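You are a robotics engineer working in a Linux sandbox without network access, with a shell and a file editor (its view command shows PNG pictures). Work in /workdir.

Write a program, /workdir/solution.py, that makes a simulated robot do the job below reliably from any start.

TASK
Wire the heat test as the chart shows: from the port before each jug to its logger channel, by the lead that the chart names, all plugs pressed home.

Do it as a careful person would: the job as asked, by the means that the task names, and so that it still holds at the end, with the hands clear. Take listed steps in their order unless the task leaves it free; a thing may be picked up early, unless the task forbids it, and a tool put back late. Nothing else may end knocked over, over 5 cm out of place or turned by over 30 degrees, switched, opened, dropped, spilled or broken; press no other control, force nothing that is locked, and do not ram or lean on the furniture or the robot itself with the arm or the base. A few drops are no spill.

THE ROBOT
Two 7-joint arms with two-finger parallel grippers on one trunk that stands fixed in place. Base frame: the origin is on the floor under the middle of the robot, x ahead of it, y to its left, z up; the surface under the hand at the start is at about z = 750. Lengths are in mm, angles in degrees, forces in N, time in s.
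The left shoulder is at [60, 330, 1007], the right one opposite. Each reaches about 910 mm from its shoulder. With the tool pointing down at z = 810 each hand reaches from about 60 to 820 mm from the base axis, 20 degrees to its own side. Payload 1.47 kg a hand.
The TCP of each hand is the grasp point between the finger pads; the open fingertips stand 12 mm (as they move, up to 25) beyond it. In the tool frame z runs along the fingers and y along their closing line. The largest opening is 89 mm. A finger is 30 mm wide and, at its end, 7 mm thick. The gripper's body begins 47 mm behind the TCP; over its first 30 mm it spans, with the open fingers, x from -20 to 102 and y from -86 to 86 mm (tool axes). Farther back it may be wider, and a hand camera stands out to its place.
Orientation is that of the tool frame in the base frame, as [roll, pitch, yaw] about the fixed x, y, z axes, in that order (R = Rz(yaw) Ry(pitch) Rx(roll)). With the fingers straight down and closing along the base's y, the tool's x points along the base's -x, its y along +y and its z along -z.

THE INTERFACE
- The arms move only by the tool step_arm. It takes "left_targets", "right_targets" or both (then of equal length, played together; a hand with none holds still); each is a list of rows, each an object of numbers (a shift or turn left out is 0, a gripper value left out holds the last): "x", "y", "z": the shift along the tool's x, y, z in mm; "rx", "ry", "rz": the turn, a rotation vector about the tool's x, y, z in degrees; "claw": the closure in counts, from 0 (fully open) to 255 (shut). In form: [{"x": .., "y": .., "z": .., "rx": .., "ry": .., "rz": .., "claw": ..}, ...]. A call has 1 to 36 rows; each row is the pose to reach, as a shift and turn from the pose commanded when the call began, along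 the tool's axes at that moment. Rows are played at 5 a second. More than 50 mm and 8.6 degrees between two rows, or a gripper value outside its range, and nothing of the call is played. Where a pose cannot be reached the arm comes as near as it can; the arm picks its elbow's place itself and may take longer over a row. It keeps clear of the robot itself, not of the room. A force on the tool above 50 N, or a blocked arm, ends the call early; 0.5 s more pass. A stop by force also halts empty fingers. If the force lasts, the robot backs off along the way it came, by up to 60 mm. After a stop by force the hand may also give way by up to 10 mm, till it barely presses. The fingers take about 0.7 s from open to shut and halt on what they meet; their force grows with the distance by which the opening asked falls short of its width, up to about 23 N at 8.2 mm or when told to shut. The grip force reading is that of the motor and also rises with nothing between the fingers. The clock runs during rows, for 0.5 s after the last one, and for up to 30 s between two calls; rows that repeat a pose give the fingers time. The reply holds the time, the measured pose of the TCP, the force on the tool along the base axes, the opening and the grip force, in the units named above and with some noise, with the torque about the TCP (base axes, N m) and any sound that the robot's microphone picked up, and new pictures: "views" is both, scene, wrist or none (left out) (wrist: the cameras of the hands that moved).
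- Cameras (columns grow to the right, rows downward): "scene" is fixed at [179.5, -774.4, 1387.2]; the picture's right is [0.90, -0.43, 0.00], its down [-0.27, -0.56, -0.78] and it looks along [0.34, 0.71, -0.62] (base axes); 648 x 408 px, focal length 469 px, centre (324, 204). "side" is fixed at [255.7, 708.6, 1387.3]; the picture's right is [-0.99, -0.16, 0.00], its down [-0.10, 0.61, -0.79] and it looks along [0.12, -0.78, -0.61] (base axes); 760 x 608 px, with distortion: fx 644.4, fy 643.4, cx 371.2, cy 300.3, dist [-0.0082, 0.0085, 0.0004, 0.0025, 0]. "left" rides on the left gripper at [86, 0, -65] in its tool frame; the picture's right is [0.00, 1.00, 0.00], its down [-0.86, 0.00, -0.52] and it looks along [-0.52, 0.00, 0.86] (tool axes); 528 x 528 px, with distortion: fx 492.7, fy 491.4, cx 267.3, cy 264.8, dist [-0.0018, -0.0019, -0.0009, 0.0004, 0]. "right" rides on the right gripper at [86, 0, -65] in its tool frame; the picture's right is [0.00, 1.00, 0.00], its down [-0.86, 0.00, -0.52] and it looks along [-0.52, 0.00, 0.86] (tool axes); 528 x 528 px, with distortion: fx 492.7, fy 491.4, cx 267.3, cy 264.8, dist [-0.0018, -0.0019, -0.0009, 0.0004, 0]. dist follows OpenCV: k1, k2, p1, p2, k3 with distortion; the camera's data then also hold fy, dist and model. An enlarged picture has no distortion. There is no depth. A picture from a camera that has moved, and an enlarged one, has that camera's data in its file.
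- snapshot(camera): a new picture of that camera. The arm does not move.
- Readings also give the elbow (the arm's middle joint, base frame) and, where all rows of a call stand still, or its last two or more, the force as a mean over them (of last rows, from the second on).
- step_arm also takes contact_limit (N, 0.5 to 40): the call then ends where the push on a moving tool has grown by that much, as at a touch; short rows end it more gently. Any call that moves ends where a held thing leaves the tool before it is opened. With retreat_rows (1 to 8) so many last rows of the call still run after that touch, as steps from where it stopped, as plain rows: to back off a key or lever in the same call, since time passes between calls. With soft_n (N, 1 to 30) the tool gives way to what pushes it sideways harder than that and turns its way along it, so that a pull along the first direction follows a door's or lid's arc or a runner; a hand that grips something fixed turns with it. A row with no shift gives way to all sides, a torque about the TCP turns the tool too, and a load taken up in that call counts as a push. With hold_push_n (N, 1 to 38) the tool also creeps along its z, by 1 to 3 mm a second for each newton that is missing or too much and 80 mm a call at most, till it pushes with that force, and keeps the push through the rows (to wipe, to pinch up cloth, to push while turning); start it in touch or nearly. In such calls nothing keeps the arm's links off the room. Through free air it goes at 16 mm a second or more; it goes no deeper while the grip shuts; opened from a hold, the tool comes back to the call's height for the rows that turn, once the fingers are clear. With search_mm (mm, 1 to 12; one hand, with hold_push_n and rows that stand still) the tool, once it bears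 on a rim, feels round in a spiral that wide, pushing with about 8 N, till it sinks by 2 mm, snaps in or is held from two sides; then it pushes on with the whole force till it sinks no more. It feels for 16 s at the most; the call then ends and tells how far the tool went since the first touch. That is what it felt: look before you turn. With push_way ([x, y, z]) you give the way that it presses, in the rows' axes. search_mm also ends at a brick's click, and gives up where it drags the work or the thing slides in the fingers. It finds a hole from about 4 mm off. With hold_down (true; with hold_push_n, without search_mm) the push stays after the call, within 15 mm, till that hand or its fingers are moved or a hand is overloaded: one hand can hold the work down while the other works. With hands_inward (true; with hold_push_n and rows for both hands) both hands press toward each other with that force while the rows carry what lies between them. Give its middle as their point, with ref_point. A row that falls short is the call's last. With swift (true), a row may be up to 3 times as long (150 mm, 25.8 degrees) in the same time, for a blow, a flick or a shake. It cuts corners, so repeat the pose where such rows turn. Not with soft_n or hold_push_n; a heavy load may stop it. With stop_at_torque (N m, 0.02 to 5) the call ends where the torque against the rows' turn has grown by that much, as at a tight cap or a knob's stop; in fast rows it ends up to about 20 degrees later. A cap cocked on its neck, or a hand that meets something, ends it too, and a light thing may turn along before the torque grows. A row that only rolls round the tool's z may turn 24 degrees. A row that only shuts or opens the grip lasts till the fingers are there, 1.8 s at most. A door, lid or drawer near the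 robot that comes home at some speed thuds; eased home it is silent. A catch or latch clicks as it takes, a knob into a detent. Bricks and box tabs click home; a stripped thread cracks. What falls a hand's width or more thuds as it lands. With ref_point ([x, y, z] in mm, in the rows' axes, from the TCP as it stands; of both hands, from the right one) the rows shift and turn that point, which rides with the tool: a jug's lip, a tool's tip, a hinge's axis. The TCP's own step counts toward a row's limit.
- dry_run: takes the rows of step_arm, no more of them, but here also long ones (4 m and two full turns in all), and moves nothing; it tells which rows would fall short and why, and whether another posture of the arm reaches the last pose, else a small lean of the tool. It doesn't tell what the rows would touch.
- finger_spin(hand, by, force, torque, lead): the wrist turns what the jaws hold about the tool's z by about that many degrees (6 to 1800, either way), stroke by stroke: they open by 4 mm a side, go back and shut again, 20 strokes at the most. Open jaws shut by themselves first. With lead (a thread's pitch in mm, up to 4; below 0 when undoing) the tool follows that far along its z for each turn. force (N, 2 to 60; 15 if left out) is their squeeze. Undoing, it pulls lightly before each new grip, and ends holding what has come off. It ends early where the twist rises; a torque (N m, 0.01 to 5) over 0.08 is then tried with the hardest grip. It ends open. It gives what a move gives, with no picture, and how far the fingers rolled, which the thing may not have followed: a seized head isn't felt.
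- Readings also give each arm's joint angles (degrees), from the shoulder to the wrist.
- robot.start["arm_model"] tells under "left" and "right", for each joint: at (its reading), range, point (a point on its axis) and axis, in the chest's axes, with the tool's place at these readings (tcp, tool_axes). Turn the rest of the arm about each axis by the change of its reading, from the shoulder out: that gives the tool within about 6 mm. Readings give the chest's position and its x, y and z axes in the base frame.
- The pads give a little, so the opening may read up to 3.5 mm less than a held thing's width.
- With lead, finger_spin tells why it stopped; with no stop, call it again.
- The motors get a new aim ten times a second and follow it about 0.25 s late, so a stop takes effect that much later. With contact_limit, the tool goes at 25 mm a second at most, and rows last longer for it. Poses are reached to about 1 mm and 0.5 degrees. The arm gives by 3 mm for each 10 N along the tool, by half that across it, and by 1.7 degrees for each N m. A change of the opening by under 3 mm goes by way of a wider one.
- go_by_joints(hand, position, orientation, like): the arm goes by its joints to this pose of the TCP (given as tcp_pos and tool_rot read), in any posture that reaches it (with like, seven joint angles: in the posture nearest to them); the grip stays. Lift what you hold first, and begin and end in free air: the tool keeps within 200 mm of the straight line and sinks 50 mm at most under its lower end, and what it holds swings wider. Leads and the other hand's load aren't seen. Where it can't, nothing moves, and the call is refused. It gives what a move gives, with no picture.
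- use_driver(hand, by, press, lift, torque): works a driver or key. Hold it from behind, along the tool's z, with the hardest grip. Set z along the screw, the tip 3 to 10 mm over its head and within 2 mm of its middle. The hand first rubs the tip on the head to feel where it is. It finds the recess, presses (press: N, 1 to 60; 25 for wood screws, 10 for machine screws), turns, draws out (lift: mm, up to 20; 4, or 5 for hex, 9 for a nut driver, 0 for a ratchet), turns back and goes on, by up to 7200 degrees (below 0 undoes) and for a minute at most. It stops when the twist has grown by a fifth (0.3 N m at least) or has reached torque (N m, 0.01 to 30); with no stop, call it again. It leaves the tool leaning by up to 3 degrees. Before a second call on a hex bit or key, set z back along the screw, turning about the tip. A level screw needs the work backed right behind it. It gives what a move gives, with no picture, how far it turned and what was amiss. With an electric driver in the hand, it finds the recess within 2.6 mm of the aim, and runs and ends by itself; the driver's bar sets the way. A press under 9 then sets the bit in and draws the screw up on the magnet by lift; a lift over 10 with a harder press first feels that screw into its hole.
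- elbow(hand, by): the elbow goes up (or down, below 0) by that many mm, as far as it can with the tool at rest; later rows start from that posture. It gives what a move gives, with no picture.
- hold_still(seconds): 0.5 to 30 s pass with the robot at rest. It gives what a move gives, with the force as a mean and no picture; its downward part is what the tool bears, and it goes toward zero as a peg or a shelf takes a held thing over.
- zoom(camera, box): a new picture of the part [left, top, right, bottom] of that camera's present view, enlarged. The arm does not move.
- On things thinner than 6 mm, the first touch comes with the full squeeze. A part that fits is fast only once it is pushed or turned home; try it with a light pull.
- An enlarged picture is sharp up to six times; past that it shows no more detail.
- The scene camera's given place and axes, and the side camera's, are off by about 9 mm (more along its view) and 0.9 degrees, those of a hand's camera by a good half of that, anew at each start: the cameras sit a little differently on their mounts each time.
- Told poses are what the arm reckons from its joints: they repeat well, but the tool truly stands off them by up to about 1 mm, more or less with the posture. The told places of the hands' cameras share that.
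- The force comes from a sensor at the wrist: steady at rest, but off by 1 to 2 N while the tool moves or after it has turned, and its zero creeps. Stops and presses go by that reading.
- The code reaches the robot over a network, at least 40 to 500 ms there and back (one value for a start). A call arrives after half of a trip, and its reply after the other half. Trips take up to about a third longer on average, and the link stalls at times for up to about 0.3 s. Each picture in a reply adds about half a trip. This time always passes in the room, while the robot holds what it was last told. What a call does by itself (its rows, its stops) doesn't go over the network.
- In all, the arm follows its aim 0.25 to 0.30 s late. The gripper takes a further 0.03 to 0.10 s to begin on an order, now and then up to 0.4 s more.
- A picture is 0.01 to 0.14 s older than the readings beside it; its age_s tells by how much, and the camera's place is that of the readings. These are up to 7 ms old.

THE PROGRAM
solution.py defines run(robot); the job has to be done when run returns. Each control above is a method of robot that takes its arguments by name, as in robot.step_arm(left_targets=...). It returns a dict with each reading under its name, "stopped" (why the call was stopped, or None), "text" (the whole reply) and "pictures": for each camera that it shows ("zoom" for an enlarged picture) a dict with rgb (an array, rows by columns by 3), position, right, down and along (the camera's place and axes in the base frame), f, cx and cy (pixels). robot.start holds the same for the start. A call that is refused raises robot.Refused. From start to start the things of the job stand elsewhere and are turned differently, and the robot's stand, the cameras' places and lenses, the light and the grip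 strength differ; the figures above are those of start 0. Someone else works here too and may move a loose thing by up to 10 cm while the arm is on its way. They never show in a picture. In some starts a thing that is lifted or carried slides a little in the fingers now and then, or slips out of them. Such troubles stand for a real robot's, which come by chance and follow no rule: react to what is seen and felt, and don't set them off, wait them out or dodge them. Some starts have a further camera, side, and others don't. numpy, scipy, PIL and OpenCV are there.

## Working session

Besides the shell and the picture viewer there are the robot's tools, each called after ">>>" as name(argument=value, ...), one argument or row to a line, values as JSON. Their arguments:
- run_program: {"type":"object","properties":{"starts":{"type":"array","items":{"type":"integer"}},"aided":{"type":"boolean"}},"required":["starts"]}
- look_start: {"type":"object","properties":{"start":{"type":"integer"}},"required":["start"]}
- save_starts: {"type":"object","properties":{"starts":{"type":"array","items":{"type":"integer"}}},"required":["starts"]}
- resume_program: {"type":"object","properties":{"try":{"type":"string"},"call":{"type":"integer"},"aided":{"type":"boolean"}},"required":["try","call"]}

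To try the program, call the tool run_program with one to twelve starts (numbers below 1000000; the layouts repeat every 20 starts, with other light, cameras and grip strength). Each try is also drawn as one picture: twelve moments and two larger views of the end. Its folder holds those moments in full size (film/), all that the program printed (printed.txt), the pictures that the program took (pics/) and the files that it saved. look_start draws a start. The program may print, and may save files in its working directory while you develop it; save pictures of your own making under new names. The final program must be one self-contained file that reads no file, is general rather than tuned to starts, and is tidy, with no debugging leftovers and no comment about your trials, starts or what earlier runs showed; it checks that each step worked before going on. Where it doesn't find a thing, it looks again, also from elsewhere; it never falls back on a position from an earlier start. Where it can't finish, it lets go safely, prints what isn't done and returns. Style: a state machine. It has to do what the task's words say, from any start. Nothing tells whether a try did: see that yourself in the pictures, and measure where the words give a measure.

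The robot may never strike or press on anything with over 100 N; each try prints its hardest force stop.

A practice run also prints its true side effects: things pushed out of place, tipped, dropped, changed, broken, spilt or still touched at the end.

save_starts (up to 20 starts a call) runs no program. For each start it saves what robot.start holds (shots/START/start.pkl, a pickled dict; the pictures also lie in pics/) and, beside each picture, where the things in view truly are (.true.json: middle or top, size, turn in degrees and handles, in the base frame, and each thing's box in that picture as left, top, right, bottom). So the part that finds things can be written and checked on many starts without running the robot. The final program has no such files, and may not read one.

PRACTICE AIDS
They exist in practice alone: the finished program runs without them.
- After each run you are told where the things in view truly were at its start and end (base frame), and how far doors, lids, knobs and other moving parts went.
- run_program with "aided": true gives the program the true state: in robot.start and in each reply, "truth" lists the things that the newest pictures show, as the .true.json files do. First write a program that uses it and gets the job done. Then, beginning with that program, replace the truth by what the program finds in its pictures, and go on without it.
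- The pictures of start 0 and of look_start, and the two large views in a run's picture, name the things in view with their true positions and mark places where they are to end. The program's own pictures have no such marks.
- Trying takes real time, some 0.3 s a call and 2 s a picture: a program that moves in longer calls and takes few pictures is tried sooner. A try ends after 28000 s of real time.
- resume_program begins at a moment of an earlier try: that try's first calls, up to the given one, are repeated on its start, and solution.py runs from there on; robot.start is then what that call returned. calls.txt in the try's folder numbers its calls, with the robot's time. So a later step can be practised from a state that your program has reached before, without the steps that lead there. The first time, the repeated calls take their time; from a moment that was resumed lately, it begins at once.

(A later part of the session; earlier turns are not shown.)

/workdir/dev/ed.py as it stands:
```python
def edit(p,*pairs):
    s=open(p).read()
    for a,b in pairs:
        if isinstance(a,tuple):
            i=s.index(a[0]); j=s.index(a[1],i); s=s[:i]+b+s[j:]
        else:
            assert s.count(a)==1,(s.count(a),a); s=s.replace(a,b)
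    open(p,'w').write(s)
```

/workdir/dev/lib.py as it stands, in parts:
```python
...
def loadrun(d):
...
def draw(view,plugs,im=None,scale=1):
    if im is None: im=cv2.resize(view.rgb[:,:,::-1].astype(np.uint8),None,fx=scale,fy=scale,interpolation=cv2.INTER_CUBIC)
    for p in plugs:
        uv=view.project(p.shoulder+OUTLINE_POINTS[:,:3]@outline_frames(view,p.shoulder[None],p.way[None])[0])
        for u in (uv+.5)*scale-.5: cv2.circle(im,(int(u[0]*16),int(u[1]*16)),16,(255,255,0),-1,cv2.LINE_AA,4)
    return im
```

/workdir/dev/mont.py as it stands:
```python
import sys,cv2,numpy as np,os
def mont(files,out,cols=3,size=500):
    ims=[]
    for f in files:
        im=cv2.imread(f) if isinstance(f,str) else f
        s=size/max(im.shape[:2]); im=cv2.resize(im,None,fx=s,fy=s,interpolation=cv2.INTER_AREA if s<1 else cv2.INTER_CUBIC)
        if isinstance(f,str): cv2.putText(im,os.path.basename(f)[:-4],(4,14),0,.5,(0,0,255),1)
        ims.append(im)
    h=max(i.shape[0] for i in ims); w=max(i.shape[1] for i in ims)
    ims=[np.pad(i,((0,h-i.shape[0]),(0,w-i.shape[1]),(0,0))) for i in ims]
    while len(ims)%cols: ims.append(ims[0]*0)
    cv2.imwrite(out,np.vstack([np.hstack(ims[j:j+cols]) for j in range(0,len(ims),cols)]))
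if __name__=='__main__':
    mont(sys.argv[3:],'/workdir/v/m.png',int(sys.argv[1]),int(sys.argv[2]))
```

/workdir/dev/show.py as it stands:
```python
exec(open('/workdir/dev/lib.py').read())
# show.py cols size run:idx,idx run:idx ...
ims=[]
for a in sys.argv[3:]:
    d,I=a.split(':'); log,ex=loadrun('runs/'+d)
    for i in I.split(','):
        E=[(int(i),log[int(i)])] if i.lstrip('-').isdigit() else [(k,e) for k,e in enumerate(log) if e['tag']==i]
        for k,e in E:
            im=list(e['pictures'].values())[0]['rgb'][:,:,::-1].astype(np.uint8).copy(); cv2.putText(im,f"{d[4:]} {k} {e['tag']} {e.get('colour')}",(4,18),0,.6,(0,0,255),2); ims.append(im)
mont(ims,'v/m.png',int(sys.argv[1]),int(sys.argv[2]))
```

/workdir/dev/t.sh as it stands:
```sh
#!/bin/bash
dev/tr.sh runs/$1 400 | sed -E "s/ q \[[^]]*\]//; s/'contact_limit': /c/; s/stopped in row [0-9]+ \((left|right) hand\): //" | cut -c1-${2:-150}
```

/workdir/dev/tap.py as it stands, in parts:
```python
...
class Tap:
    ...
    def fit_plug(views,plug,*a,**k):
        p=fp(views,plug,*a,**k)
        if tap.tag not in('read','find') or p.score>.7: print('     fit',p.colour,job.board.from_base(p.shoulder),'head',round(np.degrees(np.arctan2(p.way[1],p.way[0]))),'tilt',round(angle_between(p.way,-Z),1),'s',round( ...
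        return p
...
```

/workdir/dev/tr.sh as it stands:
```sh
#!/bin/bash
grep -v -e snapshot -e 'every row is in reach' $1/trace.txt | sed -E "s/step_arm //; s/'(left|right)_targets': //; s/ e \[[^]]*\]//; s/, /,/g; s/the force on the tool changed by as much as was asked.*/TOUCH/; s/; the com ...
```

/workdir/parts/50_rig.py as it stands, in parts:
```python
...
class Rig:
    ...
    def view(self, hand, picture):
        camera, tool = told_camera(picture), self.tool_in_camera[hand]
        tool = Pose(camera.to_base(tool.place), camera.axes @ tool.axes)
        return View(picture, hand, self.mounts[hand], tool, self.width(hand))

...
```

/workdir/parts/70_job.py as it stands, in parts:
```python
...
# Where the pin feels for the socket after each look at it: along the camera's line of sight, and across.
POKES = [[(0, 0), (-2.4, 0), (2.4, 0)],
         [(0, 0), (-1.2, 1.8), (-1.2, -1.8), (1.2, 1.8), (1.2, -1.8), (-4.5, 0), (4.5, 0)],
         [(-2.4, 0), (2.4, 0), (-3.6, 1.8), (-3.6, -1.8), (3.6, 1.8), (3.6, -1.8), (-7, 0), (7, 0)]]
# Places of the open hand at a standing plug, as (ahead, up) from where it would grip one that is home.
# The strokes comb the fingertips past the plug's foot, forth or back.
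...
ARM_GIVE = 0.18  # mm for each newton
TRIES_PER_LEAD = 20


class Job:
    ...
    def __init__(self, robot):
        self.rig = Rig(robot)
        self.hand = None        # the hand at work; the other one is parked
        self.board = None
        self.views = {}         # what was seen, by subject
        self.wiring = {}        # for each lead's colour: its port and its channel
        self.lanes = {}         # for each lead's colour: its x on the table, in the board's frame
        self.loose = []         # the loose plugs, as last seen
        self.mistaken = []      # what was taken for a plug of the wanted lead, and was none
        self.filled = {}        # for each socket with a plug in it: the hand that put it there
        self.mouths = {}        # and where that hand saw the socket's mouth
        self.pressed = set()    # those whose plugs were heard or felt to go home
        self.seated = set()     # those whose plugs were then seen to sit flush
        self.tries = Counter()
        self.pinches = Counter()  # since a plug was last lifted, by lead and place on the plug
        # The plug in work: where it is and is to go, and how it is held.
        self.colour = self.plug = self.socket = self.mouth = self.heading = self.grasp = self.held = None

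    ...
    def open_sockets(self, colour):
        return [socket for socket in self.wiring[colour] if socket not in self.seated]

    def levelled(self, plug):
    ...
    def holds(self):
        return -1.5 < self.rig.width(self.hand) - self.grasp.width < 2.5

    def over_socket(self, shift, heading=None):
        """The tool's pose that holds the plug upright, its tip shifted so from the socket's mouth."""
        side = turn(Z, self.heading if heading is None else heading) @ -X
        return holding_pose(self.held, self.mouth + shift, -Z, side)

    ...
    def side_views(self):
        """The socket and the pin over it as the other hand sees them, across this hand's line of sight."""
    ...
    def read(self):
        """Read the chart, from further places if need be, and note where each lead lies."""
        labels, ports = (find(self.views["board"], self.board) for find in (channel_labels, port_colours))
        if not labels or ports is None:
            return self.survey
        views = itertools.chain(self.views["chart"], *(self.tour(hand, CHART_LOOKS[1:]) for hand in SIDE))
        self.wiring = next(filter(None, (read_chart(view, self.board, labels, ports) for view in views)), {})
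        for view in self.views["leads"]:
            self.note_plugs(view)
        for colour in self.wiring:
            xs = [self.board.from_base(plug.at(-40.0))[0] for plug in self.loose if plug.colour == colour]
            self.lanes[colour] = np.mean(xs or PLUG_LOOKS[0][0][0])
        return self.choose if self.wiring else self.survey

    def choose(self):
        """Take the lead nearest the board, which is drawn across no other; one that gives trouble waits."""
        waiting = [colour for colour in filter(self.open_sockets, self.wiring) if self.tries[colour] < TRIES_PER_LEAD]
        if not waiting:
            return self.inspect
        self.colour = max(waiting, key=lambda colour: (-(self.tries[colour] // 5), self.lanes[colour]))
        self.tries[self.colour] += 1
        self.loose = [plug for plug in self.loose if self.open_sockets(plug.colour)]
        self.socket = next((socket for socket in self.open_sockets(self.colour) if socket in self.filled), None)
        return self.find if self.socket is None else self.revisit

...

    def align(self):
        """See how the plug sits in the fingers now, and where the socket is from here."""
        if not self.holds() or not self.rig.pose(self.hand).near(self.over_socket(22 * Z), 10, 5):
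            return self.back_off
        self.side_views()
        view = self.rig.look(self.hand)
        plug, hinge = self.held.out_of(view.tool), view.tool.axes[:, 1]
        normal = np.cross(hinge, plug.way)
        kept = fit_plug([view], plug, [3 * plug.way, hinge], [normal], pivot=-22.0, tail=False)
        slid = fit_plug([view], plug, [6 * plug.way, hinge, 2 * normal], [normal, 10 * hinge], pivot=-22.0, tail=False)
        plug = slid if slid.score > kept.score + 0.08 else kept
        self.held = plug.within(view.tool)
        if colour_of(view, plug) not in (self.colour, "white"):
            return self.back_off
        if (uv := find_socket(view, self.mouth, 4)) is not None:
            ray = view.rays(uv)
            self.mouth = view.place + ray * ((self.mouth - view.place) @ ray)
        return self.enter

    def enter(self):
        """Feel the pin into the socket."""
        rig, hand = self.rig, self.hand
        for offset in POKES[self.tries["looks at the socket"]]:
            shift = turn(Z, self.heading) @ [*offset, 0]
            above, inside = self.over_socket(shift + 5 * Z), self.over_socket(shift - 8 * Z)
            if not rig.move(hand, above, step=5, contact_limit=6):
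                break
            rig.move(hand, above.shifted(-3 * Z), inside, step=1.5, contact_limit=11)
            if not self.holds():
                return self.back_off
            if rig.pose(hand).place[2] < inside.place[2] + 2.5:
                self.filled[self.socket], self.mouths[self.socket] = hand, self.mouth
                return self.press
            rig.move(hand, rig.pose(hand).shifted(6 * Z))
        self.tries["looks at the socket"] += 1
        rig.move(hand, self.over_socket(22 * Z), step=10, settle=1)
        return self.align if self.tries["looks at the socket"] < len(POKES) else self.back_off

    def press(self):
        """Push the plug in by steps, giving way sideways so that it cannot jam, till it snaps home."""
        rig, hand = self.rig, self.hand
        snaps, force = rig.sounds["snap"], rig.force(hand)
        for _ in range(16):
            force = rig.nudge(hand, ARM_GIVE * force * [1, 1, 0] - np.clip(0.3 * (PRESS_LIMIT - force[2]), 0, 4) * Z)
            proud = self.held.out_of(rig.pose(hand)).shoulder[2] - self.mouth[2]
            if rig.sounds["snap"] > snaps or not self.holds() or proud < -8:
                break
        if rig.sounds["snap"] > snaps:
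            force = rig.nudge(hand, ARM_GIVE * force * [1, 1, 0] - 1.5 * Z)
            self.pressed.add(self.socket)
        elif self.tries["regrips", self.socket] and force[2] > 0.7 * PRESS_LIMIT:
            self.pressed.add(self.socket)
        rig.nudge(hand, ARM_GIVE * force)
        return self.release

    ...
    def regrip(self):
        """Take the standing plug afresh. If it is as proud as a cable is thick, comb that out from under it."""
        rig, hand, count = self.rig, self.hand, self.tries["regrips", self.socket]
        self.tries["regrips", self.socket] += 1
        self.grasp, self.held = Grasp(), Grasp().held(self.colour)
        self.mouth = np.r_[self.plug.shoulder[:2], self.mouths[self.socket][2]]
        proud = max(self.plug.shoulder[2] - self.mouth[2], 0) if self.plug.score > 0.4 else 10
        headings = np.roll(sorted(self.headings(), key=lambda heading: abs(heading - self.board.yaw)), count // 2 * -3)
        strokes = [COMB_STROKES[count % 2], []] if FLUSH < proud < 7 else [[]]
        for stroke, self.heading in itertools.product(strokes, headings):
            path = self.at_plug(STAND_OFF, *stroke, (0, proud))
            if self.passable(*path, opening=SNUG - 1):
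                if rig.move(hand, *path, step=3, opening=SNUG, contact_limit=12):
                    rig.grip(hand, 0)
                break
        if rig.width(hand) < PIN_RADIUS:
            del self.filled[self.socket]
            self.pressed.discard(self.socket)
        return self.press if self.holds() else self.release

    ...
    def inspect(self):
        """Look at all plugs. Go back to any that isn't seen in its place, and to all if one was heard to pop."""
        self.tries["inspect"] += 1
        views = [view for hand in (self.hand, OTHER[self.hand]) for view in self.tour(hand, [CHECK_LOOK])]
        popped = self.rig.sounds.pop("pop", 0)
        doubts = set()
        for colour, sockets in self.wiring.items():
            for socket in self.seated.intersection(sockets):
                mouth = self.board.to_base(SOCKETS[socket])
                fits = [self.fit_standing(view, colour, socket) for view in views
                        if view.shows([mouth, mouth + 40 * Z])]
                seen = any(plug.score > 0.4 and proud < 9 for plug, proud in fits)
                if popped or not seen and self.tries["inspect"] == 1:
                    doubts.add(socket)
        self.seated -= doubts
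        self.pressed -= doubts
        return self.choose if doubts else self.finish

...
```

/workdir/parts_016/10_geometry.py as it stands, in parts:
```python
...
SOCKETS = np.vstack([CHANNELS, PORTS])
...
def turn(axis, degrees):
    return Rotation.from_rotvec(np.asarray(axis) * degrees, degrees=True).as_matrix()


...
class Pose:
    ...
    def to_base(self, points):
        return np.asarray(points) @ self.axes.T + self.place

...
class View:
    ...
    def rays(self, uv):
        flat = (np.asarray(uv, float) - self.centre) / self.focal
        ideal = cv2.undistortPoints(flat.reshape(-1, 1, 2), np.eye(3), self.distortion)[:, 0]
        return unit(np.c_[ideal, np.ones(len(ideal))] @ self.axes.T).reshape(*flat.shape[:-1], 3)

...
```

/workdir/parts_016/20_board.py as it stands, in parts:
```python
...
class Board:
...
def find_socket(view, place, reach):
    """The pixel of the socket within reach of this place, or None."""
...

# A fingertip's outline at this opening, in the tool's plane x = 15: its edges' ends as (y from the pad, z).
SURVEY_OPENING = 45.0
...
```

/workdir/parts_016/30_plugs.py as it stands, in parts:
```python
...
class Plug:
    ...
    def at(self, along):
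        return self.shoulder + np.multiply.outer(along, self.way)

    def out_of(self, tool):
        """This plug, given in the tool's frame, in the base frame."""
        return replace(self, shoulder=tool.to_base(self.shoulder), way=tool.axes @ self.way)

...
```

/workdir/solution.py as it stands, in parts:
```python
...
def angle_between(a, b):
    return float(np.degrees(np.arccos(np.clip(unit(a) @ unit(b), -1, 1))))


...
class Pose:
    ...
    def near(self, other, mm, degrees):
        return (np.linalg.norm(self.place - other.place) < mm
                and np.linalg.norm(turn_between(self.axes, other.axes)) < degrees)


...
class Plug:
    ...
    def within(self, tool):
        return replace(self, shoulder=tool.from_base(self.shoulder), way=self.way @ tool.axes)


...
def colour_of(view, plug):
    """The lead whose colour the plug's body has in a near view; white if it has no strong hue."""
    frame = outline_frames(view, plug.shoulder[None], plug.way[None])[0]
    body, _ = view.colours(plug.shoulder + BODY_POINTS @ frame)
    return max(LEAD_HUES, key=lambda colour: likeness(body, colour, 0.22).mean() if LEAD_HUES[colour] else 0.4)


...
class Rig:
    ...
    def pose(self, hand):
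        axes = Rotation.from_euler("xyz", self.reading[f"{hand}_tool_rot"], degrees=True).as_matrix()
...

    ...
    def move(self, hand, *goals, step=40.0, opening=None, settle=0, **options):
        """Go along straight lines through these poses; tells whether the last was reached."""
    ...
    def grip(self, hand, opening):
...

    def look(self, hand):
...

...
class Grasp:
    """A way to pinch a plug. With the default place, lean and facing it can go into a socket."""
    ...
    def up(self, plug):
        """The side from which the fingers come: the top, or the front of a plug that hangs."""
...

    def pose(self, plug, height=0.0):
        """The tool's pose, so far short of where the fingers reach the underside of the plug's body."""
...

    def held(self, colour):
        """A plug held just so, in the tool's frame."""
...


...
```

View /workdir/v/m.png

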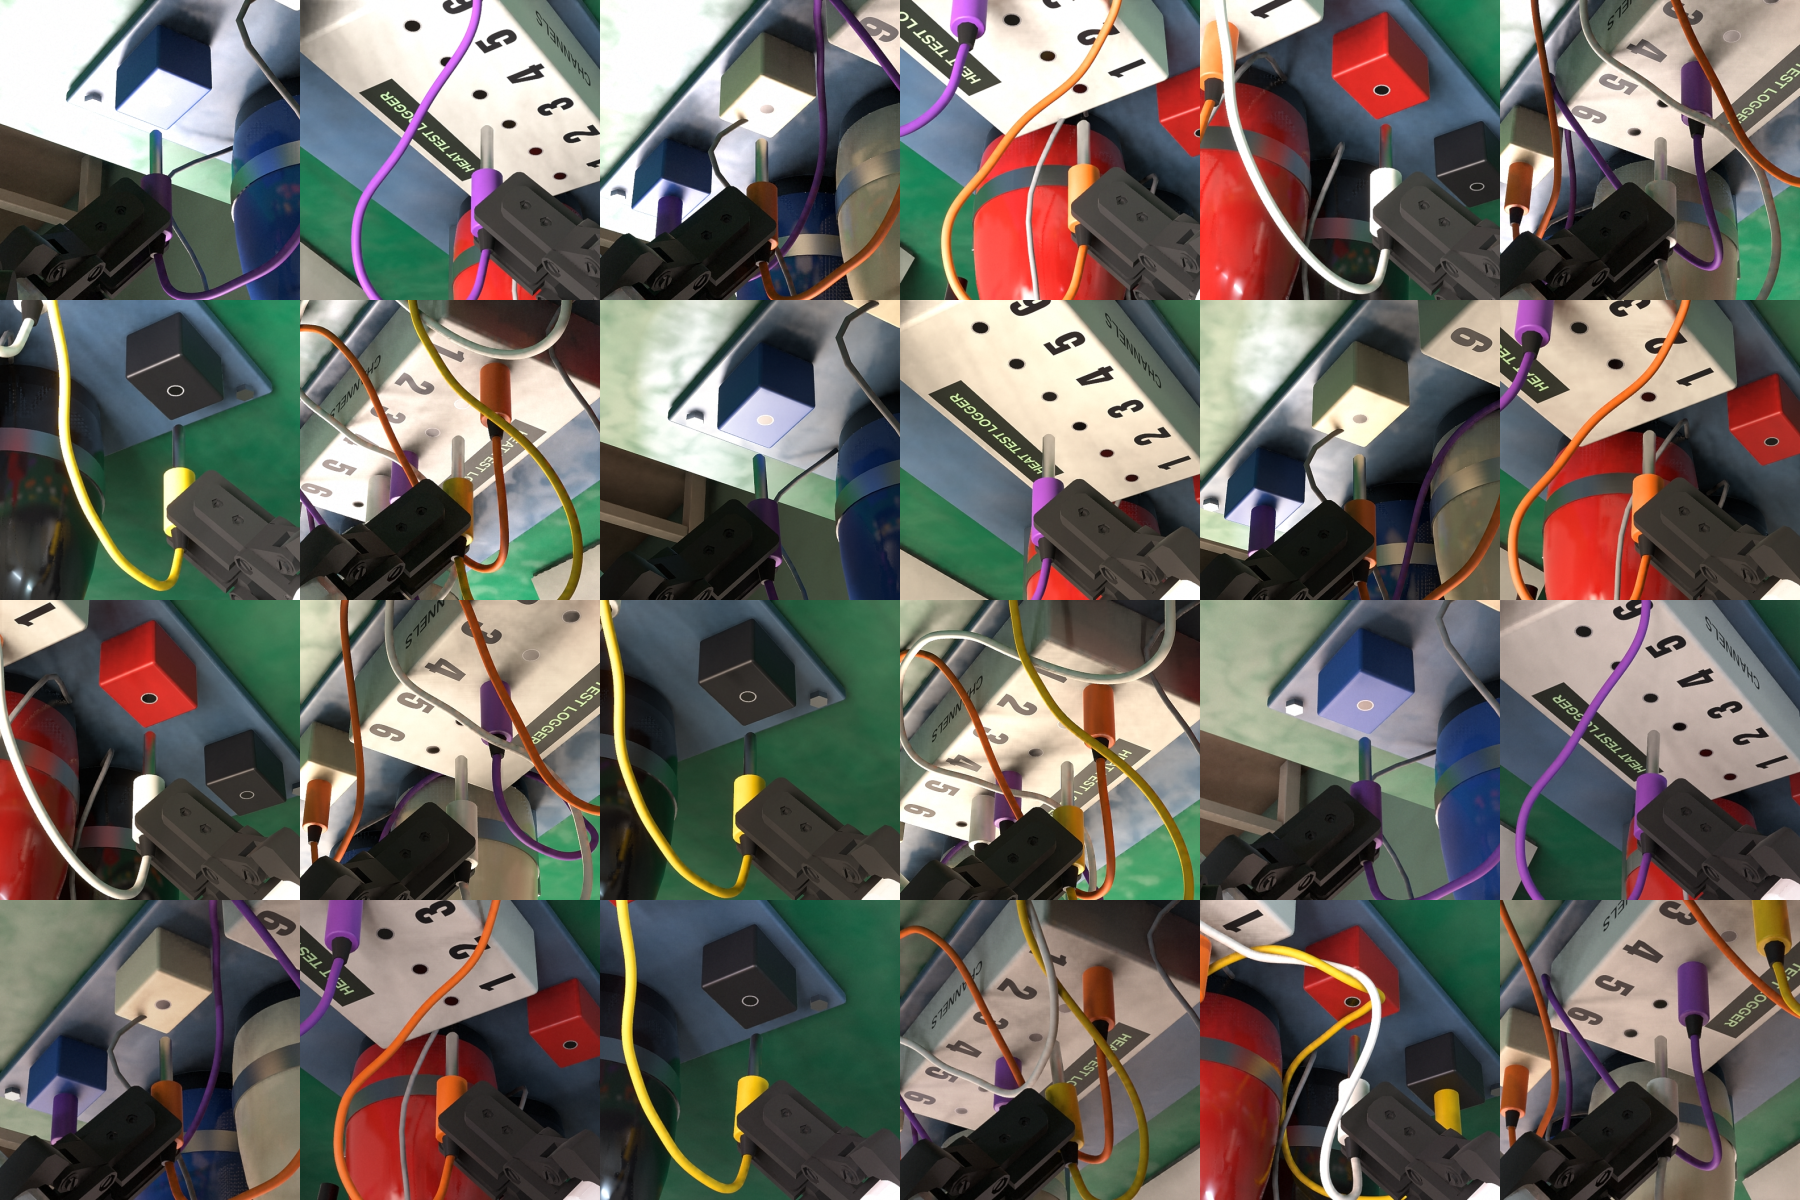

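```bash
cd /workdir && cat > dev/wit.py <<'E'
exec(open('/workdir/dev/lib.py').read())
rng=np.random.default_rng(1)
ims=[]
for d in sys.argv[1:]:
    log,ex=loadrun('runs/'+d); board=Board(*ex['board'])
    for i,e in enumerate(log):
        if 'zoom' not in e['pictures']: continue
        side=e['view']; o=log[i+1]; view=o['view']
        mouth=board.to_base(SOCKETS[e['socket']])
        if (uv:=find_socket(view,mouth,4)) is not None:
            ray=view.rays(uv); mouth=view.place+ray*((mouth-view.place)@ray)
        off=None
        plug=Plug(*o['held']).out_of(view.tool); hinge=view.tool.axes[:,1]; normal=np.cross(hinge,plug.way)
        if (uv:=find_socket(side,mouth,5)) is not None:
            ray=side.rays(uv); off=mouth-(side.place+ray*((mouth-side.place)@ray)); side.place=side.place+off
        T=min([t for t in o['truth'] if t['name']==plug.colour+' plug'],key=lambda t:np.linalg.norm(plug.at(-5)-t['centre']))
        out=[]
        for a in (0,8,-8,20,-20):
            way=turn(hinge,a)@plug.way; g=Plug(plug.colour,plug.at(-22.)+22*way,way)
            p=fit_plug([view,side],g,[4*g.way,hinge,1.5*normal],[normal,8*hinge],pivot=-22.,tail=False)
            out.append('%5.1f %4.1f %.2f'%(np.degrees(np.arcsin(p.way@normal)),(p.at(30)-plug.at(30))@normal,p.score))
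            if a==20: ims.append(draw(side,[p])[130:400,130:400])
        print(d[4:],plug.colour[:3],e['socket'],'T',T['tilt'],'off',None if off is None else round(off@normal,1),'|',' | '.join(out))
mont(ims,'v/m.png',6,300)
E
python dev/wit.py 017_start13 017_start2 017_start11
```

```text
start13 pur 9 T 1 off None |   0.4  1.6 0.76 |   1.4  2.1 0.76 |   1.2  2.0 0.76 |   0.9  1.9 0.76 |   0.5  1.8 0.77
start13 pur 3 T 1 off 0.2 |   1.1  3.4 0.82 |   1.2  3.5 0.84 |   1.1  3.4 0.83 |   1.2  3.5 0.84 |   1.1  3.5 0.83
start13 ora 8 T 1 off 0.4 |   1.8  3.0 0.75 |   1.9  3.0 0.75 |   1.8  3.0 0.75 |   2.2  3.0 0.75 |  -0.3  2.2 0.76
start13 ora 0 T 1 off -0.7 |   1.2  2.7 0.90 |   1.1  2.7 0.91 |   1.0  2.6 0.91 |   1.1  2.7 0.90 |   1.1  2.7 0.90
start13 whi 7 T 1 off -0.9 |   1.5  3.0 0.75 |   1.6  3.0 0.75 |   1.4  2.9 0.75 |   1.6  3.0 0.74 |   1.6  3.0 0.75
start13 whi 4 T 1 off None |   0.2  1.6 0.50 |   0.5  1.6 0.49 |   0.3  1.6 0.50 |   0.3  1.6 0.50 |   0.3  1.6 0.50
start13 yel 6 T 1 off -1.3 |   0.9  2.0 0.76 |   0.4  1.6 0.75 |   0.7  1.9 0.75 |   0.4  1.6 0.75 |   0.3  1.6 0.75
start13 yel 1 T 1 off None |   1.2  2.4 0.57 |   1.5  2.2 0.57 |   0.8  2.0 0.57 |   0.1  0.9 0.58 |  -0.0  0.9 0.57
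start2 pur 9 T 4 off -0.8 |   3.0  3.7 0.67 |   2.7  3.4 0.65 |   2.9  3.6 0.66 |   3.1  3.7 0.67 |   3.0  3.6 0.65
start2 pur 3 T 0 off 1.0 |   2.0  0.3 0.73 |   1.9  0.0 0.72 |   1.7  0.1 0.72 |   1.7 -0.2 0.72 |   1.7  0.0 0.73
start2 ora 8 T 1 off 0.0 |   2.3  1.4 0.76 |   2.3  1.4 0.77 |   0.7  0.9 0.77 |   2.7  1.3 0.76 |   0.7  0.9 0.77
start2 ora 0 T 1 off 0.9 |   1.3  0.3 0.93 |   1.1  0.2 0.92 |   0.6 -0.2 0.92 |   1.2  0.3 0.93 |   0.5 -0.4 0.93
start2 whi 7 T 1 off 0.4 |   0.9  0.2 0.64 |   0.9  0.1 0.63 |   0.9  0.2 0.63 |   1.2  0.2 0.63 |   0.6  0.2 0.64
start2 whi 4 T 0 off None |   1.8  1.3 0.54 |   1.7  1.2 0.54 |   2.0  1.6 0.54 |   1.7  1.2 0.54 |   1.6  1.2 0.54
start2 yel 6 T 1 off 0.2 |   0.8  0.1 0.83 |   0.9  0.1 0.83 |   0.9  0.1 0.83 |   0.9  0.2 0.83 |   0.7  0.0 0.83
start2 yel 1 T 1 off None |   1.8  0.5 0.71 |   2.6  1.2 0.71 |   1.8  0.5 0.71 |   2.2  0.8 0.71 |  -0.4  0.1 0.71
start11 pur 9 T 0 off -1.0 |   1.3  1.4 0.82 |   1.0  1.3 0.82 |   1.1  1.3 0.82 |   1.2  1.4 0.81 |   1.1  1.3 0.82
start11 pur 3 T 2 off -0.2 |   3.8  3.1 0.80 |   3.5  2.9 0.80 |   3.4  2.8 0.81 |   3.8  3.2 0.80 |   3.2  2.7 0.80
start11 ora 8 T 1 off -0.6 |   0.9  1.0 0.86 |   0.9  1.0 0.83 |   1.8  1.1 0.84 |   2.0  1.2 0.84 |   0.9  1.1 0.84
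start11 ora 0 T 1 off 0.1 |   1.3  0.6 0.83 |   0.9  0.7 0.84 |   0.7  0.6 0.84 |   1.0  0.7 0.84 |   0.9  0.7 0.84
start11 yel 6 T 4 off 0.3 |   4.1  3.8 0.82 |   4.1  3.8 0.82 |   4.1  3.7 0.82 |   4.1  3.8 0.82 |   4.2  3.8 0.82
start11 yel 1 T 7 off None |   6.3  8.4 0.75 |   6.1  8.3 0.75 |   6.4  8.3 0.75 |   6.2  8.2 0.75 |   6.0  8.1 0.74
start11 whi 7 T 1 off 0.4 |   1.4  1.3 0.60 |   1.3  1.3 0.60 |   1.4  1.4 0.60 |   1.6  1.4 0.58 |   1.1  1.3 0.60
start11 whi 4 T 1 off -1.0 |   0.8  1.0 0.55 |   0.9  1.1 0.55 |   0.9  1.0 0.55 |   0.9  1.0 0.55 |   1.0  1.0 0.55
```

```bash
cd /workdir && python - <<'E'
exec(open('/workdir/dev/lib.py').read())
log,ex=loadrun('runs/017_start11')
print([(i,e['tag'],e['colour']) for i,e in enumerate(log) if e['colour']=='white'])
E
dev/t.sh 017_start11 170 | awk '/== enter white left 7/,/== withdraw/'
```

```text
[(46, 'find', 'white'), (47, 'close_in', 'white'), (48, 'aim', 'white'), (49, 'align', 'white'), (50, 'align', 'white'), (51, 'verify', 'white'), (52, 'verify', 'white'), (53, 'verify', 'white'), (54, 'verify', 'white'), (55, 'verify', 'white'), (56, 'find', 'white'), (57, 'close_in', 'white'), (58, 'aim', 'white'), (59, 'align', 'white'), (60, 'align', 'white'), (61, 'verify', 'white'), (62, 'inspect', 'white'), (63, 'inspect', 'white')]
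== enter white left 7 
311 left {4,c6} t 507.3 [570.8,156.2,857.5] [-179.8,45.0,148.1] F [0.0,0.1,-0.1] w 14.8 
312 left {10,c11} t 510.1 [571.0,155.8,844.4] [-179.4,45.0,148.6] F [0.6,-0.3,0.1] w 14.8 
== press white left 7 
313 left {4} t 512.0 [571.0,155.9,841.5] [-179.4,45.0,148.6] F [0.4,0.1,1.8] w 14.8 
314 left {4} t 513.6 [570.9,156.0,837.0] [-179.4,45.0,148.7] F [0.0,0.0,3.0] w 14.8 
315 left {4} t 515.3 [570.9,156.1,834.3] [-179.4,45.1,148.6] F [-0.3,-0.1,4.0] w 14.8 
316 left {4} t 517.0 [571.3,155.8,832.3] [-179.5,45.4,148.5] F [-0.8,0.6,8.6] w 14.8 
317 left {4} t 518.6 [571.9,155.5,831.4] [-179.6,45.8,148.5] F [-2.6,0.8,13.1] w 14.8 
318 left {4} t 520.3 [571.9,155.7,826.6] [-179.7,45.8,148.4] F [-0.8,0.6,10.7] w 14.8 
319 left {4} t 521.9 [571.4,155.5,824.5] [-179.7,45.9,148.4] F [-2.7,1.2,14.6] w 14.8 
320 left {4} t 523.5 [571.6,155.3,824.1] [-179.8,46.4,148.4] F [-3.5,1.6,19.2] w 14.8 
321 left {4} t 525.2 [571.8,155.4,823.4] [-179.8,46.7,148.2] F [-3.0,0.8,20.9] w 14.8 
322 left {4} t 526.9 [571.8,155.3,822.4] [-179.9,46.9,148.1] F [-2.1,0.7,21.7] w 14.8 
323 left {4} t 528.5 [571.9,155.3,821.5] [180.0,47.0,148.1] F [-2.7,0.9,23.5] w 14.8 
324 left {4} t 530.2 [571.7,155.4,821.4] [180.0,47.1,148.2] F [-1.7,0.6,23.8] w 14.8 
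325 left {4} t 531.8 [571.8,155.3,821.0] [-180.0,47.2,148.2] F [-1.8,0.8,24.9] w 14.8 
326 left {4} t 533.5 [571.8,155.3,820.7] [-180.0,47.2,148.2] F [-2.0,0.8,25.4] w 14.8 
327 left {4} t 535.2 [571.6,155.3,820.6] [-180.0,47.3,148.2] F [-0.4,0.3,24.7] w 14.8 
328 left {4} t 536.8 [571.5,155.2,820.4] [-180.0,47.3,148.2] F [-0.7,0.6,26.0] w 14.8 
329 left {4} t 538.5 [571.3,155.3,820.4] [-179.9,46.9,148.3] F [2.7,-0.7,17.6] w 14.8 
== release white left 7 
330 left {1} t 540.6 [571.4,155.5,821.0] [-179.9,47.0,148.3] F [-0.2,-0.3,-0.1] w 20.8 
331 left {4} t 542.3 [539.3,174.8,850.0] [-179.2,42.8,148.9] F [-0.1,-0.3,0.0] w 20.8 
== verify white left 7 
     fit white [-28.  164.5  42.4] head -90 tilt 0.1 s 0.87 moved [0.4 0.  0.5] err [-0.   0.2  1. ] tilt 1
== regrip white left 7 
334 left {22,c12} t 548.9 [559.5,147.0,836.3] [-179.4,44.9,175.1] F [-0.6,1.5,-0.1] w 19.2 
335 left {22,c12} t 554.1 [598.4,145.0,826.4] [179.9,44.9,175.2] F [-0.2,0.2,-0.3] w 19.2 
336 left {14,c12} t 557.8 [568.3,146.7,825.8] [179.9,44.9,175.2] F [0.2,0.2,0.1] w 19.2 
337 left {1} t 559.1 [568.2,146.6,825.8] [179.9,44.9,175.1] F [-0.1,-0.1,0.2] w 14.8 
== press white left 7 
338 left {4} t 560.7 [568.5,146.7,825.6] [180.0,45.3,175.3] F [-2.0,0.6,7.7] w 14.8 
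339 left {4} t 562.4 [568.7,146.6,825.4] [-179.9,45.7,175.4] F [-3.5,0.9,15.7] w 14.8 
340 left {4} t 564.0 [568.7,146.4,824.9] [-179.8,46.1,175.5] F [-4.4,0.8,21.0] w 14.8 
341 left {4} t 565.7 [568.6,146.3,824.4] [-179.7,46.4,175.6] F [-3.4,1.0,24.0] w 14.8 
342 left {4} t 567.4 [568.7,146.5,824.5] [-179.7,46.5,175.6] F [-3.4,1.1,24.4] w 14.8 
343 left {4} t 569.0 [568.4,146.3,822.7] [-179.7,46.4,175.6] F [-0.9,0.7,22.2] w 14.8 
344 left {4} t 570.7 [568.4,146.6,820.8] [-179.5,46.4,175.6] F [-0.7,0.2,21.5] w 14.8 
345 left {4} t 572.4 [568.5,146.6,819.7] [-179.5,46.5,175.6] F [-1.3,0.2,22.9] w 14.8 
346 left {4} t 574.0 [568.3,146.5,819.2] [-179.7,46.7,175.6] F [0.1,1.1,24.5] w 14.8 
347 left {4} t 575.7 [568.5,146.5,818.8] [-179.6,46.6,175.6] F [-1.6,0.6,24.2] w 14.8 
348 left {4} t 577.3 [568.4,146.5,818.5] [-179.5,46.7,175.6] F [-0.5,0.3,24.8] w 14.8 
349 left {4} t 579.0 [568.4,146.5,818.4] [-179.5,46.7,175.6] F [-1.2,0.4,27.2] w 14.8 
350 left {4} t 580.6 [568.4,146.5,818.4] [-179.5,46.7,175.6] F [-1.0,0.3,27.2] w 14.8 
351 left {4} t 582.3 [568.4,146.5,818.4] [-179.5,46.7,175.7] F [-1.1,0.4,27.2] w 14.8 
352 left {4} t 583.9 [568.4,146.5,818.4] [-179.5,46.7,175.7] F [-1.0,0.4,27.1] w 14.8 
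353 left {4} t 585.6 [568.4,146.5,818.4] [-179.5,46.7,175.7] F [-1.1,0.4,27.1] w 14.8 
354 left {4} t 587.3 [568.2,146.5,818.4] [-179.5,46.5,175.6] F [4.5,-0.5,16.3] w 14.8 
== release white left 7 
355 left {1} t 588.9 [568.1,146.6,818.2] [-179.5,46.5,175.6] F [-0.3,0.0,0.1] w 20.4 
356 left {4} t 590.6 [532.5,151.0,853.4] [179.6,43.3,174.8] F [0.1,-0.3,0.4] w 20.4 
== verify white left 7 
     fit white [-29.  164.5  42.2] head -90 tilt 0.2 s 0.99 moved [-0.6  0.1  0.4] err [-1.1  0.2  0.9] tilt 1
== regrip white left 7 
359 left {22,c12} t 597.0 [579.3,145.6,833.7] [179.7,45.1,174.8] F [0.0,0.1,-0.2] w 18.4 
360 left {22,c12} t 602.3 [573.7,147.0,818.0] [179.8,45.1,174.8] F [0.2,0.1,-0.2] w 18.4 
361 left {11,c12} t 605.3 [567.1,147.0,824.1] [-179.6,45.0,175.3] F [0.0,-0.2,-0.1] w 18.4 
362 left {1} t 606.6 [567.0,147.0,824.2] [-179.6,45.1,175.4] F [0.0,-0.1,0.0] w 14.8 
== press white left 7 
363 left {4} t 608.3 [567.6,146.9,824.0] [-179.5,45.5,175.5] F [-2.2,0.9,7.9] w 14.8 
364 left {4} t 609.9 [567.4,146.7,823.8] [-179.3,45.9,175.6] F [-3.2,0.7,13.2] w 14.8 
365 left {4} t 611.6 [567.8,146.8,822.6] [-179.3,46.3,175.7] F [-4.0,1.4,19.2] w 14.8 
366 left {4} t 613.3 [567.9,146.6,821.1] [-179.2,46.5,175.8] F [-2.8,1.4,20.5] w 14.8 
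367 left {4} t 614.9 [568.0,146.7,820.3] [-179.1,46.7,175.7] F [-1.7,0.8,21.9] w 14.8 
368 left {4} t 616.6 [568.1,146.8,819.9] [-179.1,46.7,175.7] F [-1.9,0.7,22.7] w 14.8 
369 left {4} t 618.2 [568.2,146.9,818.8] [-179.0,46.9,175.8] F [-0.7,0.2,23.9] w 14.8 
370 left {4} t 619.9 [568.2,146.9,818.8] [-179.0,46.9,175.8] F [-1.0,0.1,24.8] w 14.8 
371 left {4} t 621.6 [568.1,146.6,818.1] [-179.2,46.9,175.7] F [-1.6,0.3,26.5] w 14.8 
372 left {4} t 623.2 [568.1,146.6,818.0] [-179.2,46.9,175.7] F [-1.6,0.2,26.3] w 14.8 
373 left {4} t 624.9 [568.0,146.6,817.9] [-179.2,47.0,175.7] F [0.0,-0.1,26.0] w 14.8 
374 left {4} t 626.5 [567.9,146.6,817.9] [-179.2,47.0,175.7] F [0.0,0.0,26.0] w 14.8 
375 left {4} t 628.2 [567.9,146.6,817.8] [-179.2,47.0,175.7] F [0.1,-0.1,25.9] w 14.8 
376 left {4} t 629.8 [567.9,146.6,817.8] [-179.2,47.0,175.7] F [0.1,-0.1,25.8] w 14.8 
377 left {4} t 631.5 [567.7,146.5,816.4] [-179.2,47.0,175.7] F [0.5,-0.1,25.5] w 14.8 ['heard: snap']
378 left {4} t 633.2 [567.8,146.5,816.2] [-179.1,47.1,175.8] F [-0.2,0.1,27.7] w 14.8 
379 left {4} t 634.8 [567.9,146.5,816.4] [-179.3,46.6,175.6] F [1.4,-0.1,19.1] w 14.8 
== release white left 7 
380 left {1} t 637.1 [568.0,146.1,818.0] [-179.5,46.7,175.4] F [0.0,0.0,-0.2] w 20.8 
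381 left {4} t 638.8 [531.4,151.5,850.1] [179.5,43.5,174.7] F [0.0,-0.1,0.0] w 20.8 
== verify white left 7 
     fit white [-29.  164.3  41.9] head 90 tilt 0.1 s 1.03 moved [-0.6 -0.2 -0. ] err [-1.  -0.   0.5] tilt 1
== regrip white left 7 
384 left {22,c12} t 645.5 [565.3,154.6,829.0] [-179.8,44.8,156.5] F [0.3,-1.0,0.2] w 18.8 
385 left {22,c12} t 649.3 [585.6,146.8,819.4] [-179.7,44.8,156.1] F [-0.6,0.6,2.4] w 18.8 ["TOUCH
== release white left 7 
386 left {1} t 650.9 [585.2,146.1,819.1] [-179.7,44.9,156.2] F [-0.4,0.9,2.8] w 20.4 
387 left {5} t 652.8 [539.5,167.3,860.6] [-179.8,44.9,156.2] F [0.1,0.0,-0.1] w 20.4 
== verify white left 7 
     fit white [-28.8 164.4  42.5] head 90 tilt 0.2 s 0.76 moved [-0.4 -0.1  0.7] err [-0.9  0.   1.2] tilt 0
== regrip white left 7 
390 left {22,c12} t 659.3 [585.5,146.4,833.4] [179.7,45.3,155.8] F [-0.1,0.0,0.1] w 18.4 
391 left {22,c12} t 664.6 [570.1,152.5,818.9] [179.9,45.1,156.0] F [1.2,-0.5,3.4] w 18.8 
392 left {9,c12} t 667.2 [569.0,153.3,824.1] [-180.0,44.8,156.0] F [-0.2,-0.1,0.1] w 18.8 
393 left {1} t 668.5 [569.0,153.3,824.2] [-180.0,44.8,156.0] F [-0.1,-0.1,0.2] w 14.8 
== press white left 7 
394 left {4} t 670.2 [569.5,153.3,823.9] [-179.9,45.2,156.1] F [-2.1,0.8,7.7] w 14.8 
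395 left {4} t 671.8 [569.4,153.2,821.3] [-179.9,45.3,156.1] F [-1.8,0.8,9.3] w 14.8 
396 left {4} t 673.5 [569.5,153.6,820.3] [-179.9,45.6,156.1] F [-4.1,1.3,14.7] w 14.8 
397 left {4} t 675.2 [569.6,153.7,819.9] [-179.7,46.2,156.2] F [-4.9,0.9,20.3] w 14.8 
398 left {4} t 676.9 [569.9,153.5,818.5] [-179.7,46.5,156.2] F [-2.5,0.4,21.3] w 14.8 
399 left {4} t 678.5 [569.9,153.5,818.0] [-179.6,46.6,156.2] F [-3.7,0.7,24.6] w 14.8 
400 left {4} t 680.2 [569.8,153.5,818.0] [-179.6,46.7,156.3] F [-2.3,0.4,24.7] w 14.8 
401 left {4} t 681.9 [569.7,153.3,817.4] [-179.6,46.8,156.4] F [-2.6,0.4,25.9] w 14.8 
402 left {4} t 683.5 [569.6,153.3,817.3] [-179.6,46.9,156.4] F [-1.1,0.3,25.8] w 14.8 
403 left {4} t 685.2 [569.5,153.3,817.3] [-179.6,46.9,156.4] F [-1.2,0.2,25.8] w 14.8 
404 left {4} t 686.9 [569.5,153.3,817.3] [-179.6,46.9,156.4] F [-1.3,0.3,25.9] w 14.8 
405 left {4} t 688.5 [569.5,153.3,817.2] [-179.6,47.0,156.4] F [-0.9,0.3,26.0] w 14.8 
406 left {4} t 690.1 [569.4,153.3,816.8] [-179.6,47.0,156.4] F [-1.4,0.4,27.2] w 14.8 
407 left {4} t 691.8 [569.4,153.3,816.7] [-179.6,47.0,156.4] F [-1.4,0.3,27.2] w 14.8 
408 left {4} t 693.5 [569.3,153.4,816.7] [-179.7,47.0,156.3] F [1.1,0.1,25.1] w 14.8 
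409 left {4} t 695.1 [569.3,153.4,816.6] [-179.6,47.1,156.3] F [0.5,0.3,27.1] w 14.8 
410 left {4} t 696.8 [569.3,153.3,816.8] [-179.7,46.6,156.3] F [2.8,-0.4,17.6] w 14.8 
== release white left 7 
411 left {1} t 698.9 [569.3,153.4,816.8] [-179.7,46.6,156.3] F [0.2,0.0,0.1] w 20.8 
412 left {4} t 700.8 [534.6,167.7,851.9] [179.8,43.3,155.9] F [0.3,-0.1,0.0] w 20.8 
== verify white left 7 
     fit white [-29.2 164.6  38.9] head 90 tilt 0.0 s 0.73 moved [-0.8  0.1 -2.9] err [-1.2  0.3  0.6] tilt 0
== withdraw white left 7 
```

```bash
cd /workdir && python dev/show.py 4 450 017_start11:46,49,50,51,52,53,54,55
```

```text
(no output)
```

View /workdir/v/m.png

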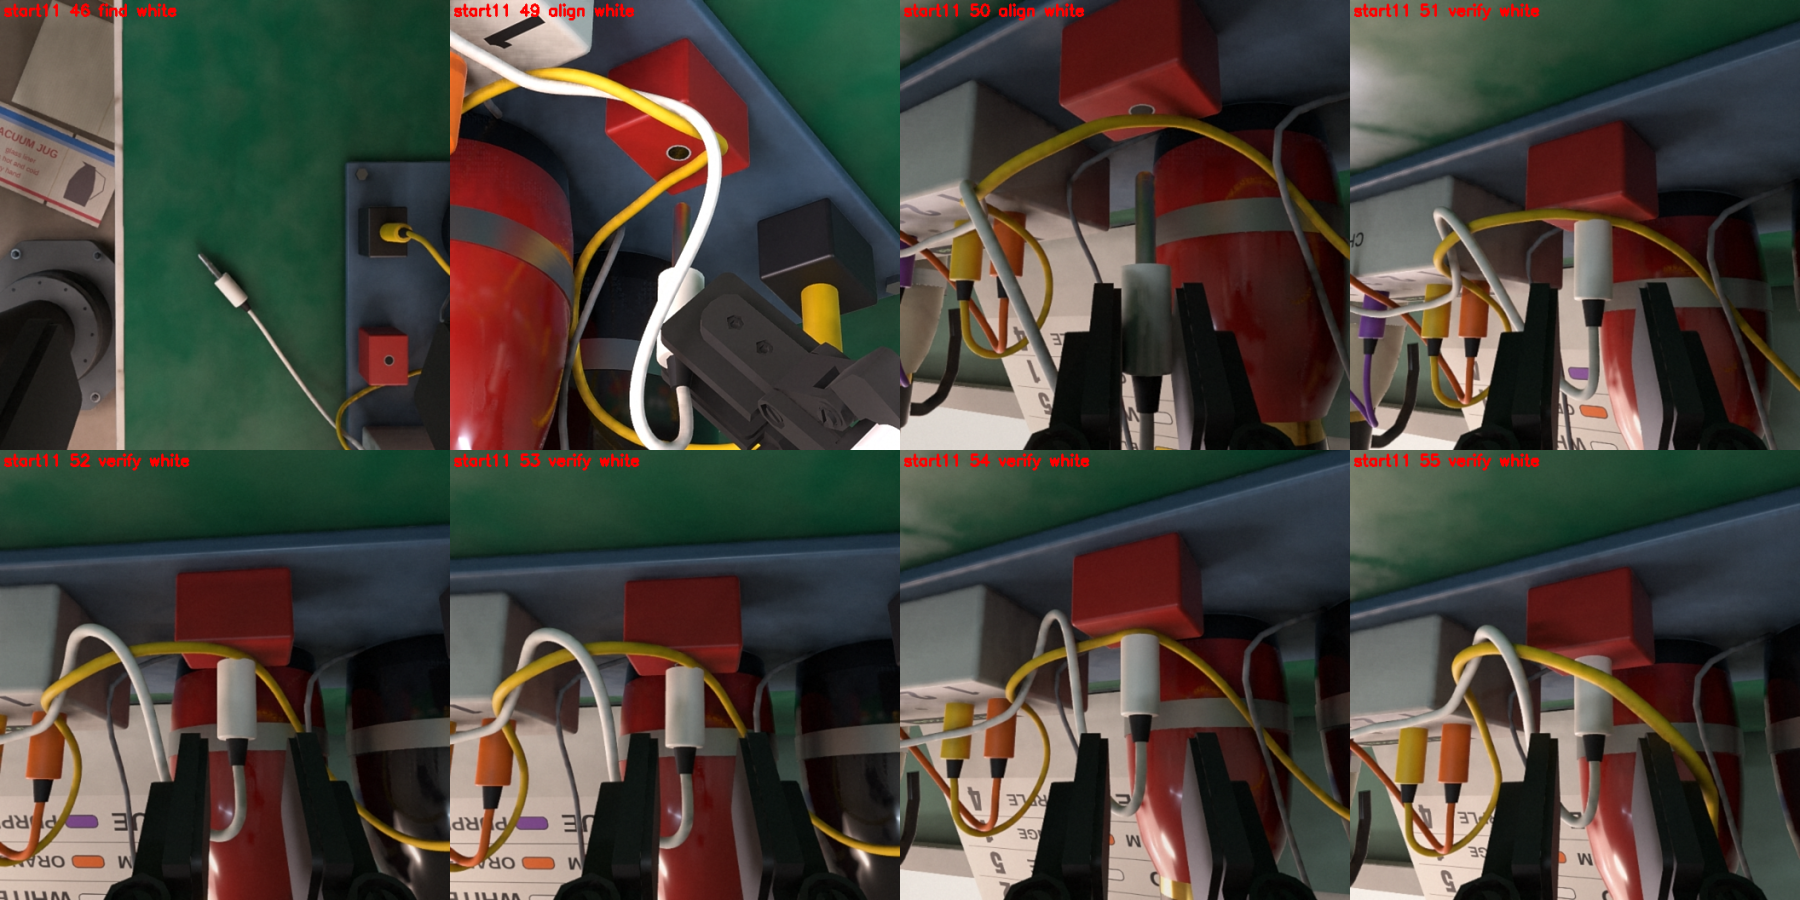

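```bash
cd /workdir && cat > /tmp/e.py <<'E'
exec(open('dev/ed.py').read())
edit('parts/20_board.py',('''# A fingertip's outline at this opening''','''def socket_offset(view, place):
    """How far from this place, across the line of sight, the view shows the socket; zero if it doesn't."""
    uv = find_socket(view, place, 5)
    if uv is None:
        return np.zeros(3)
    ray = view.rays(uv)
    return view.place + ray * ((place - view.place) @ ray) - place


# A fingertip's outline at this opening'''))
edit('parts/70_job.py',
(('''    def align(self):''','''    def enter(self):'''),'''    def align(self):
        """See with both hands' cameras how the plug sits in the fingers now, and where the socket is."""
        if not self.holds() or not self.rig.pose(self.hand).near(self.over_socket(22 * Z), 10, 5):
            return self.back_off
        others, view = self.side_views(), self.rig.look(self.hand)
        self.mouth = self.mouth + socket_offset(view, self.mouth)
        for other in others:
            other.place = other.place - socket_offset(other, self.mouth)
        plug, hinge = self.held.out_of(view.tool), view.tool.axes[:, 1]
        normal = np.cross(hinge, plug.way)
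        plug = fit_plug([view, *others], plug, [4 * plug.way, hinge, 2 * len(others) * normal],
                        [normal, 8 * len(others) * hinge], pivot=-22.0, tail=False)
        self.held = plug.within(view.tool)
        turned = angle_between(self.held.way, Grasp().held(self.colour).way)
        fit_to_enter = self.holds() and turned < 13 and colour_of(view, plug) in (self.colour, "white")
        return self.enter if fit_to_enter else self.back_off

'''),
(('''POKES = [[''','''# Places of the open hand'''),'''POKES = [[(0, 0)],
         [(0, 0), (-2.4, 0), (2.4, 0)],
         [(-1.2, 1.8), (-1.2, -1.8), (1.2, 1.8), (1.2, -1.8), (-4.5, 0), (4.5, 0)]]
'''),
('TRIES_PER_LEAD = 20\n','TRIES_PER_LEAD, REGRIPS_PER_PLUG = 20, 8\n'),
('''        return [socket for socket in self.wiring[colour] if socket not in self.seated]
''','''        """The lead's sockets that are neither done nor given up."""
        return [socket for socket in self.wiring[colour]
                if socket not in self.seated and self.regrips[socket] < REGRIPS_PER_PLUG]
'''),
('''        self.pinches = Counter() ''','''        self.regrips = Counter()  # of the plug in each socket
        self.pinches = Counter() '''),
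('elif self.tries["regrips", self.socket] and','elif self.regrips[self.socket] and'),
('''        self.tries[self.colour] += 1
        return self.regrip if self.socket in self.filled and self.tries[self.colour] < TRIES_PER_LEAD else self.withdraw
''','''        worth_another_try = self.socket in self.filled and self.socket in self.open_sockets(self.colour)
        return self.regrip if worth_another_try else self.withdraw
'''),
('''self.hand, self.tries["regrips", self.socket]
        self.tries["regrips", self.socket] += 1''','''self.hand, self.regrips[self.socket]
        self.regrips[self.socket] += 1'''),
('''            del self.filled[self.socket]
''','''            del self.filled[self.socket], self.regrips[self.socket]
'''),
('''        for colour in self.wiring:
            for socket in self.open_sockets(colour):
                place''','''        for colour, sockets in self.wiring.items():
            for socket in set(sockets) - self.seated:
                place'''))
E
python /tmp/e.py
cat > dev/x_drop.py <<'E'
import random as _rnd
_R=None; _n=Counter()
def after(job,tap,name):
    global _R
    if _R is None: _R=_rnd.Random(int(tap.start['left_tcp_pos'][0]*10+tap.start['right_tcp_pos'][1]*1000))
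    rig,h=job.rig,job.hand
    if name in('lift','carry') and job.holds() and _n['d']<3 and _R.random()<(.1 if name=='lift' else .3):
        _n['d']+=1
        if name=='carry':
            k=_R.random()
            rig.move(h,job.over_socket(45*Z+k*turn(Z,job.board.yaw)@[-70,0,10]))
        print('DROP',name,job.colour,job.socket); print('== DROP',file=tap.f)
        rig.grip(h,26); tap.hold_still(seconds=1); rig.grip(h,0)
E
cat parts/*.py dev/tap.py dev/x_drop.py > solution.py && python -c "import solution"
```

```text
(no output)
```

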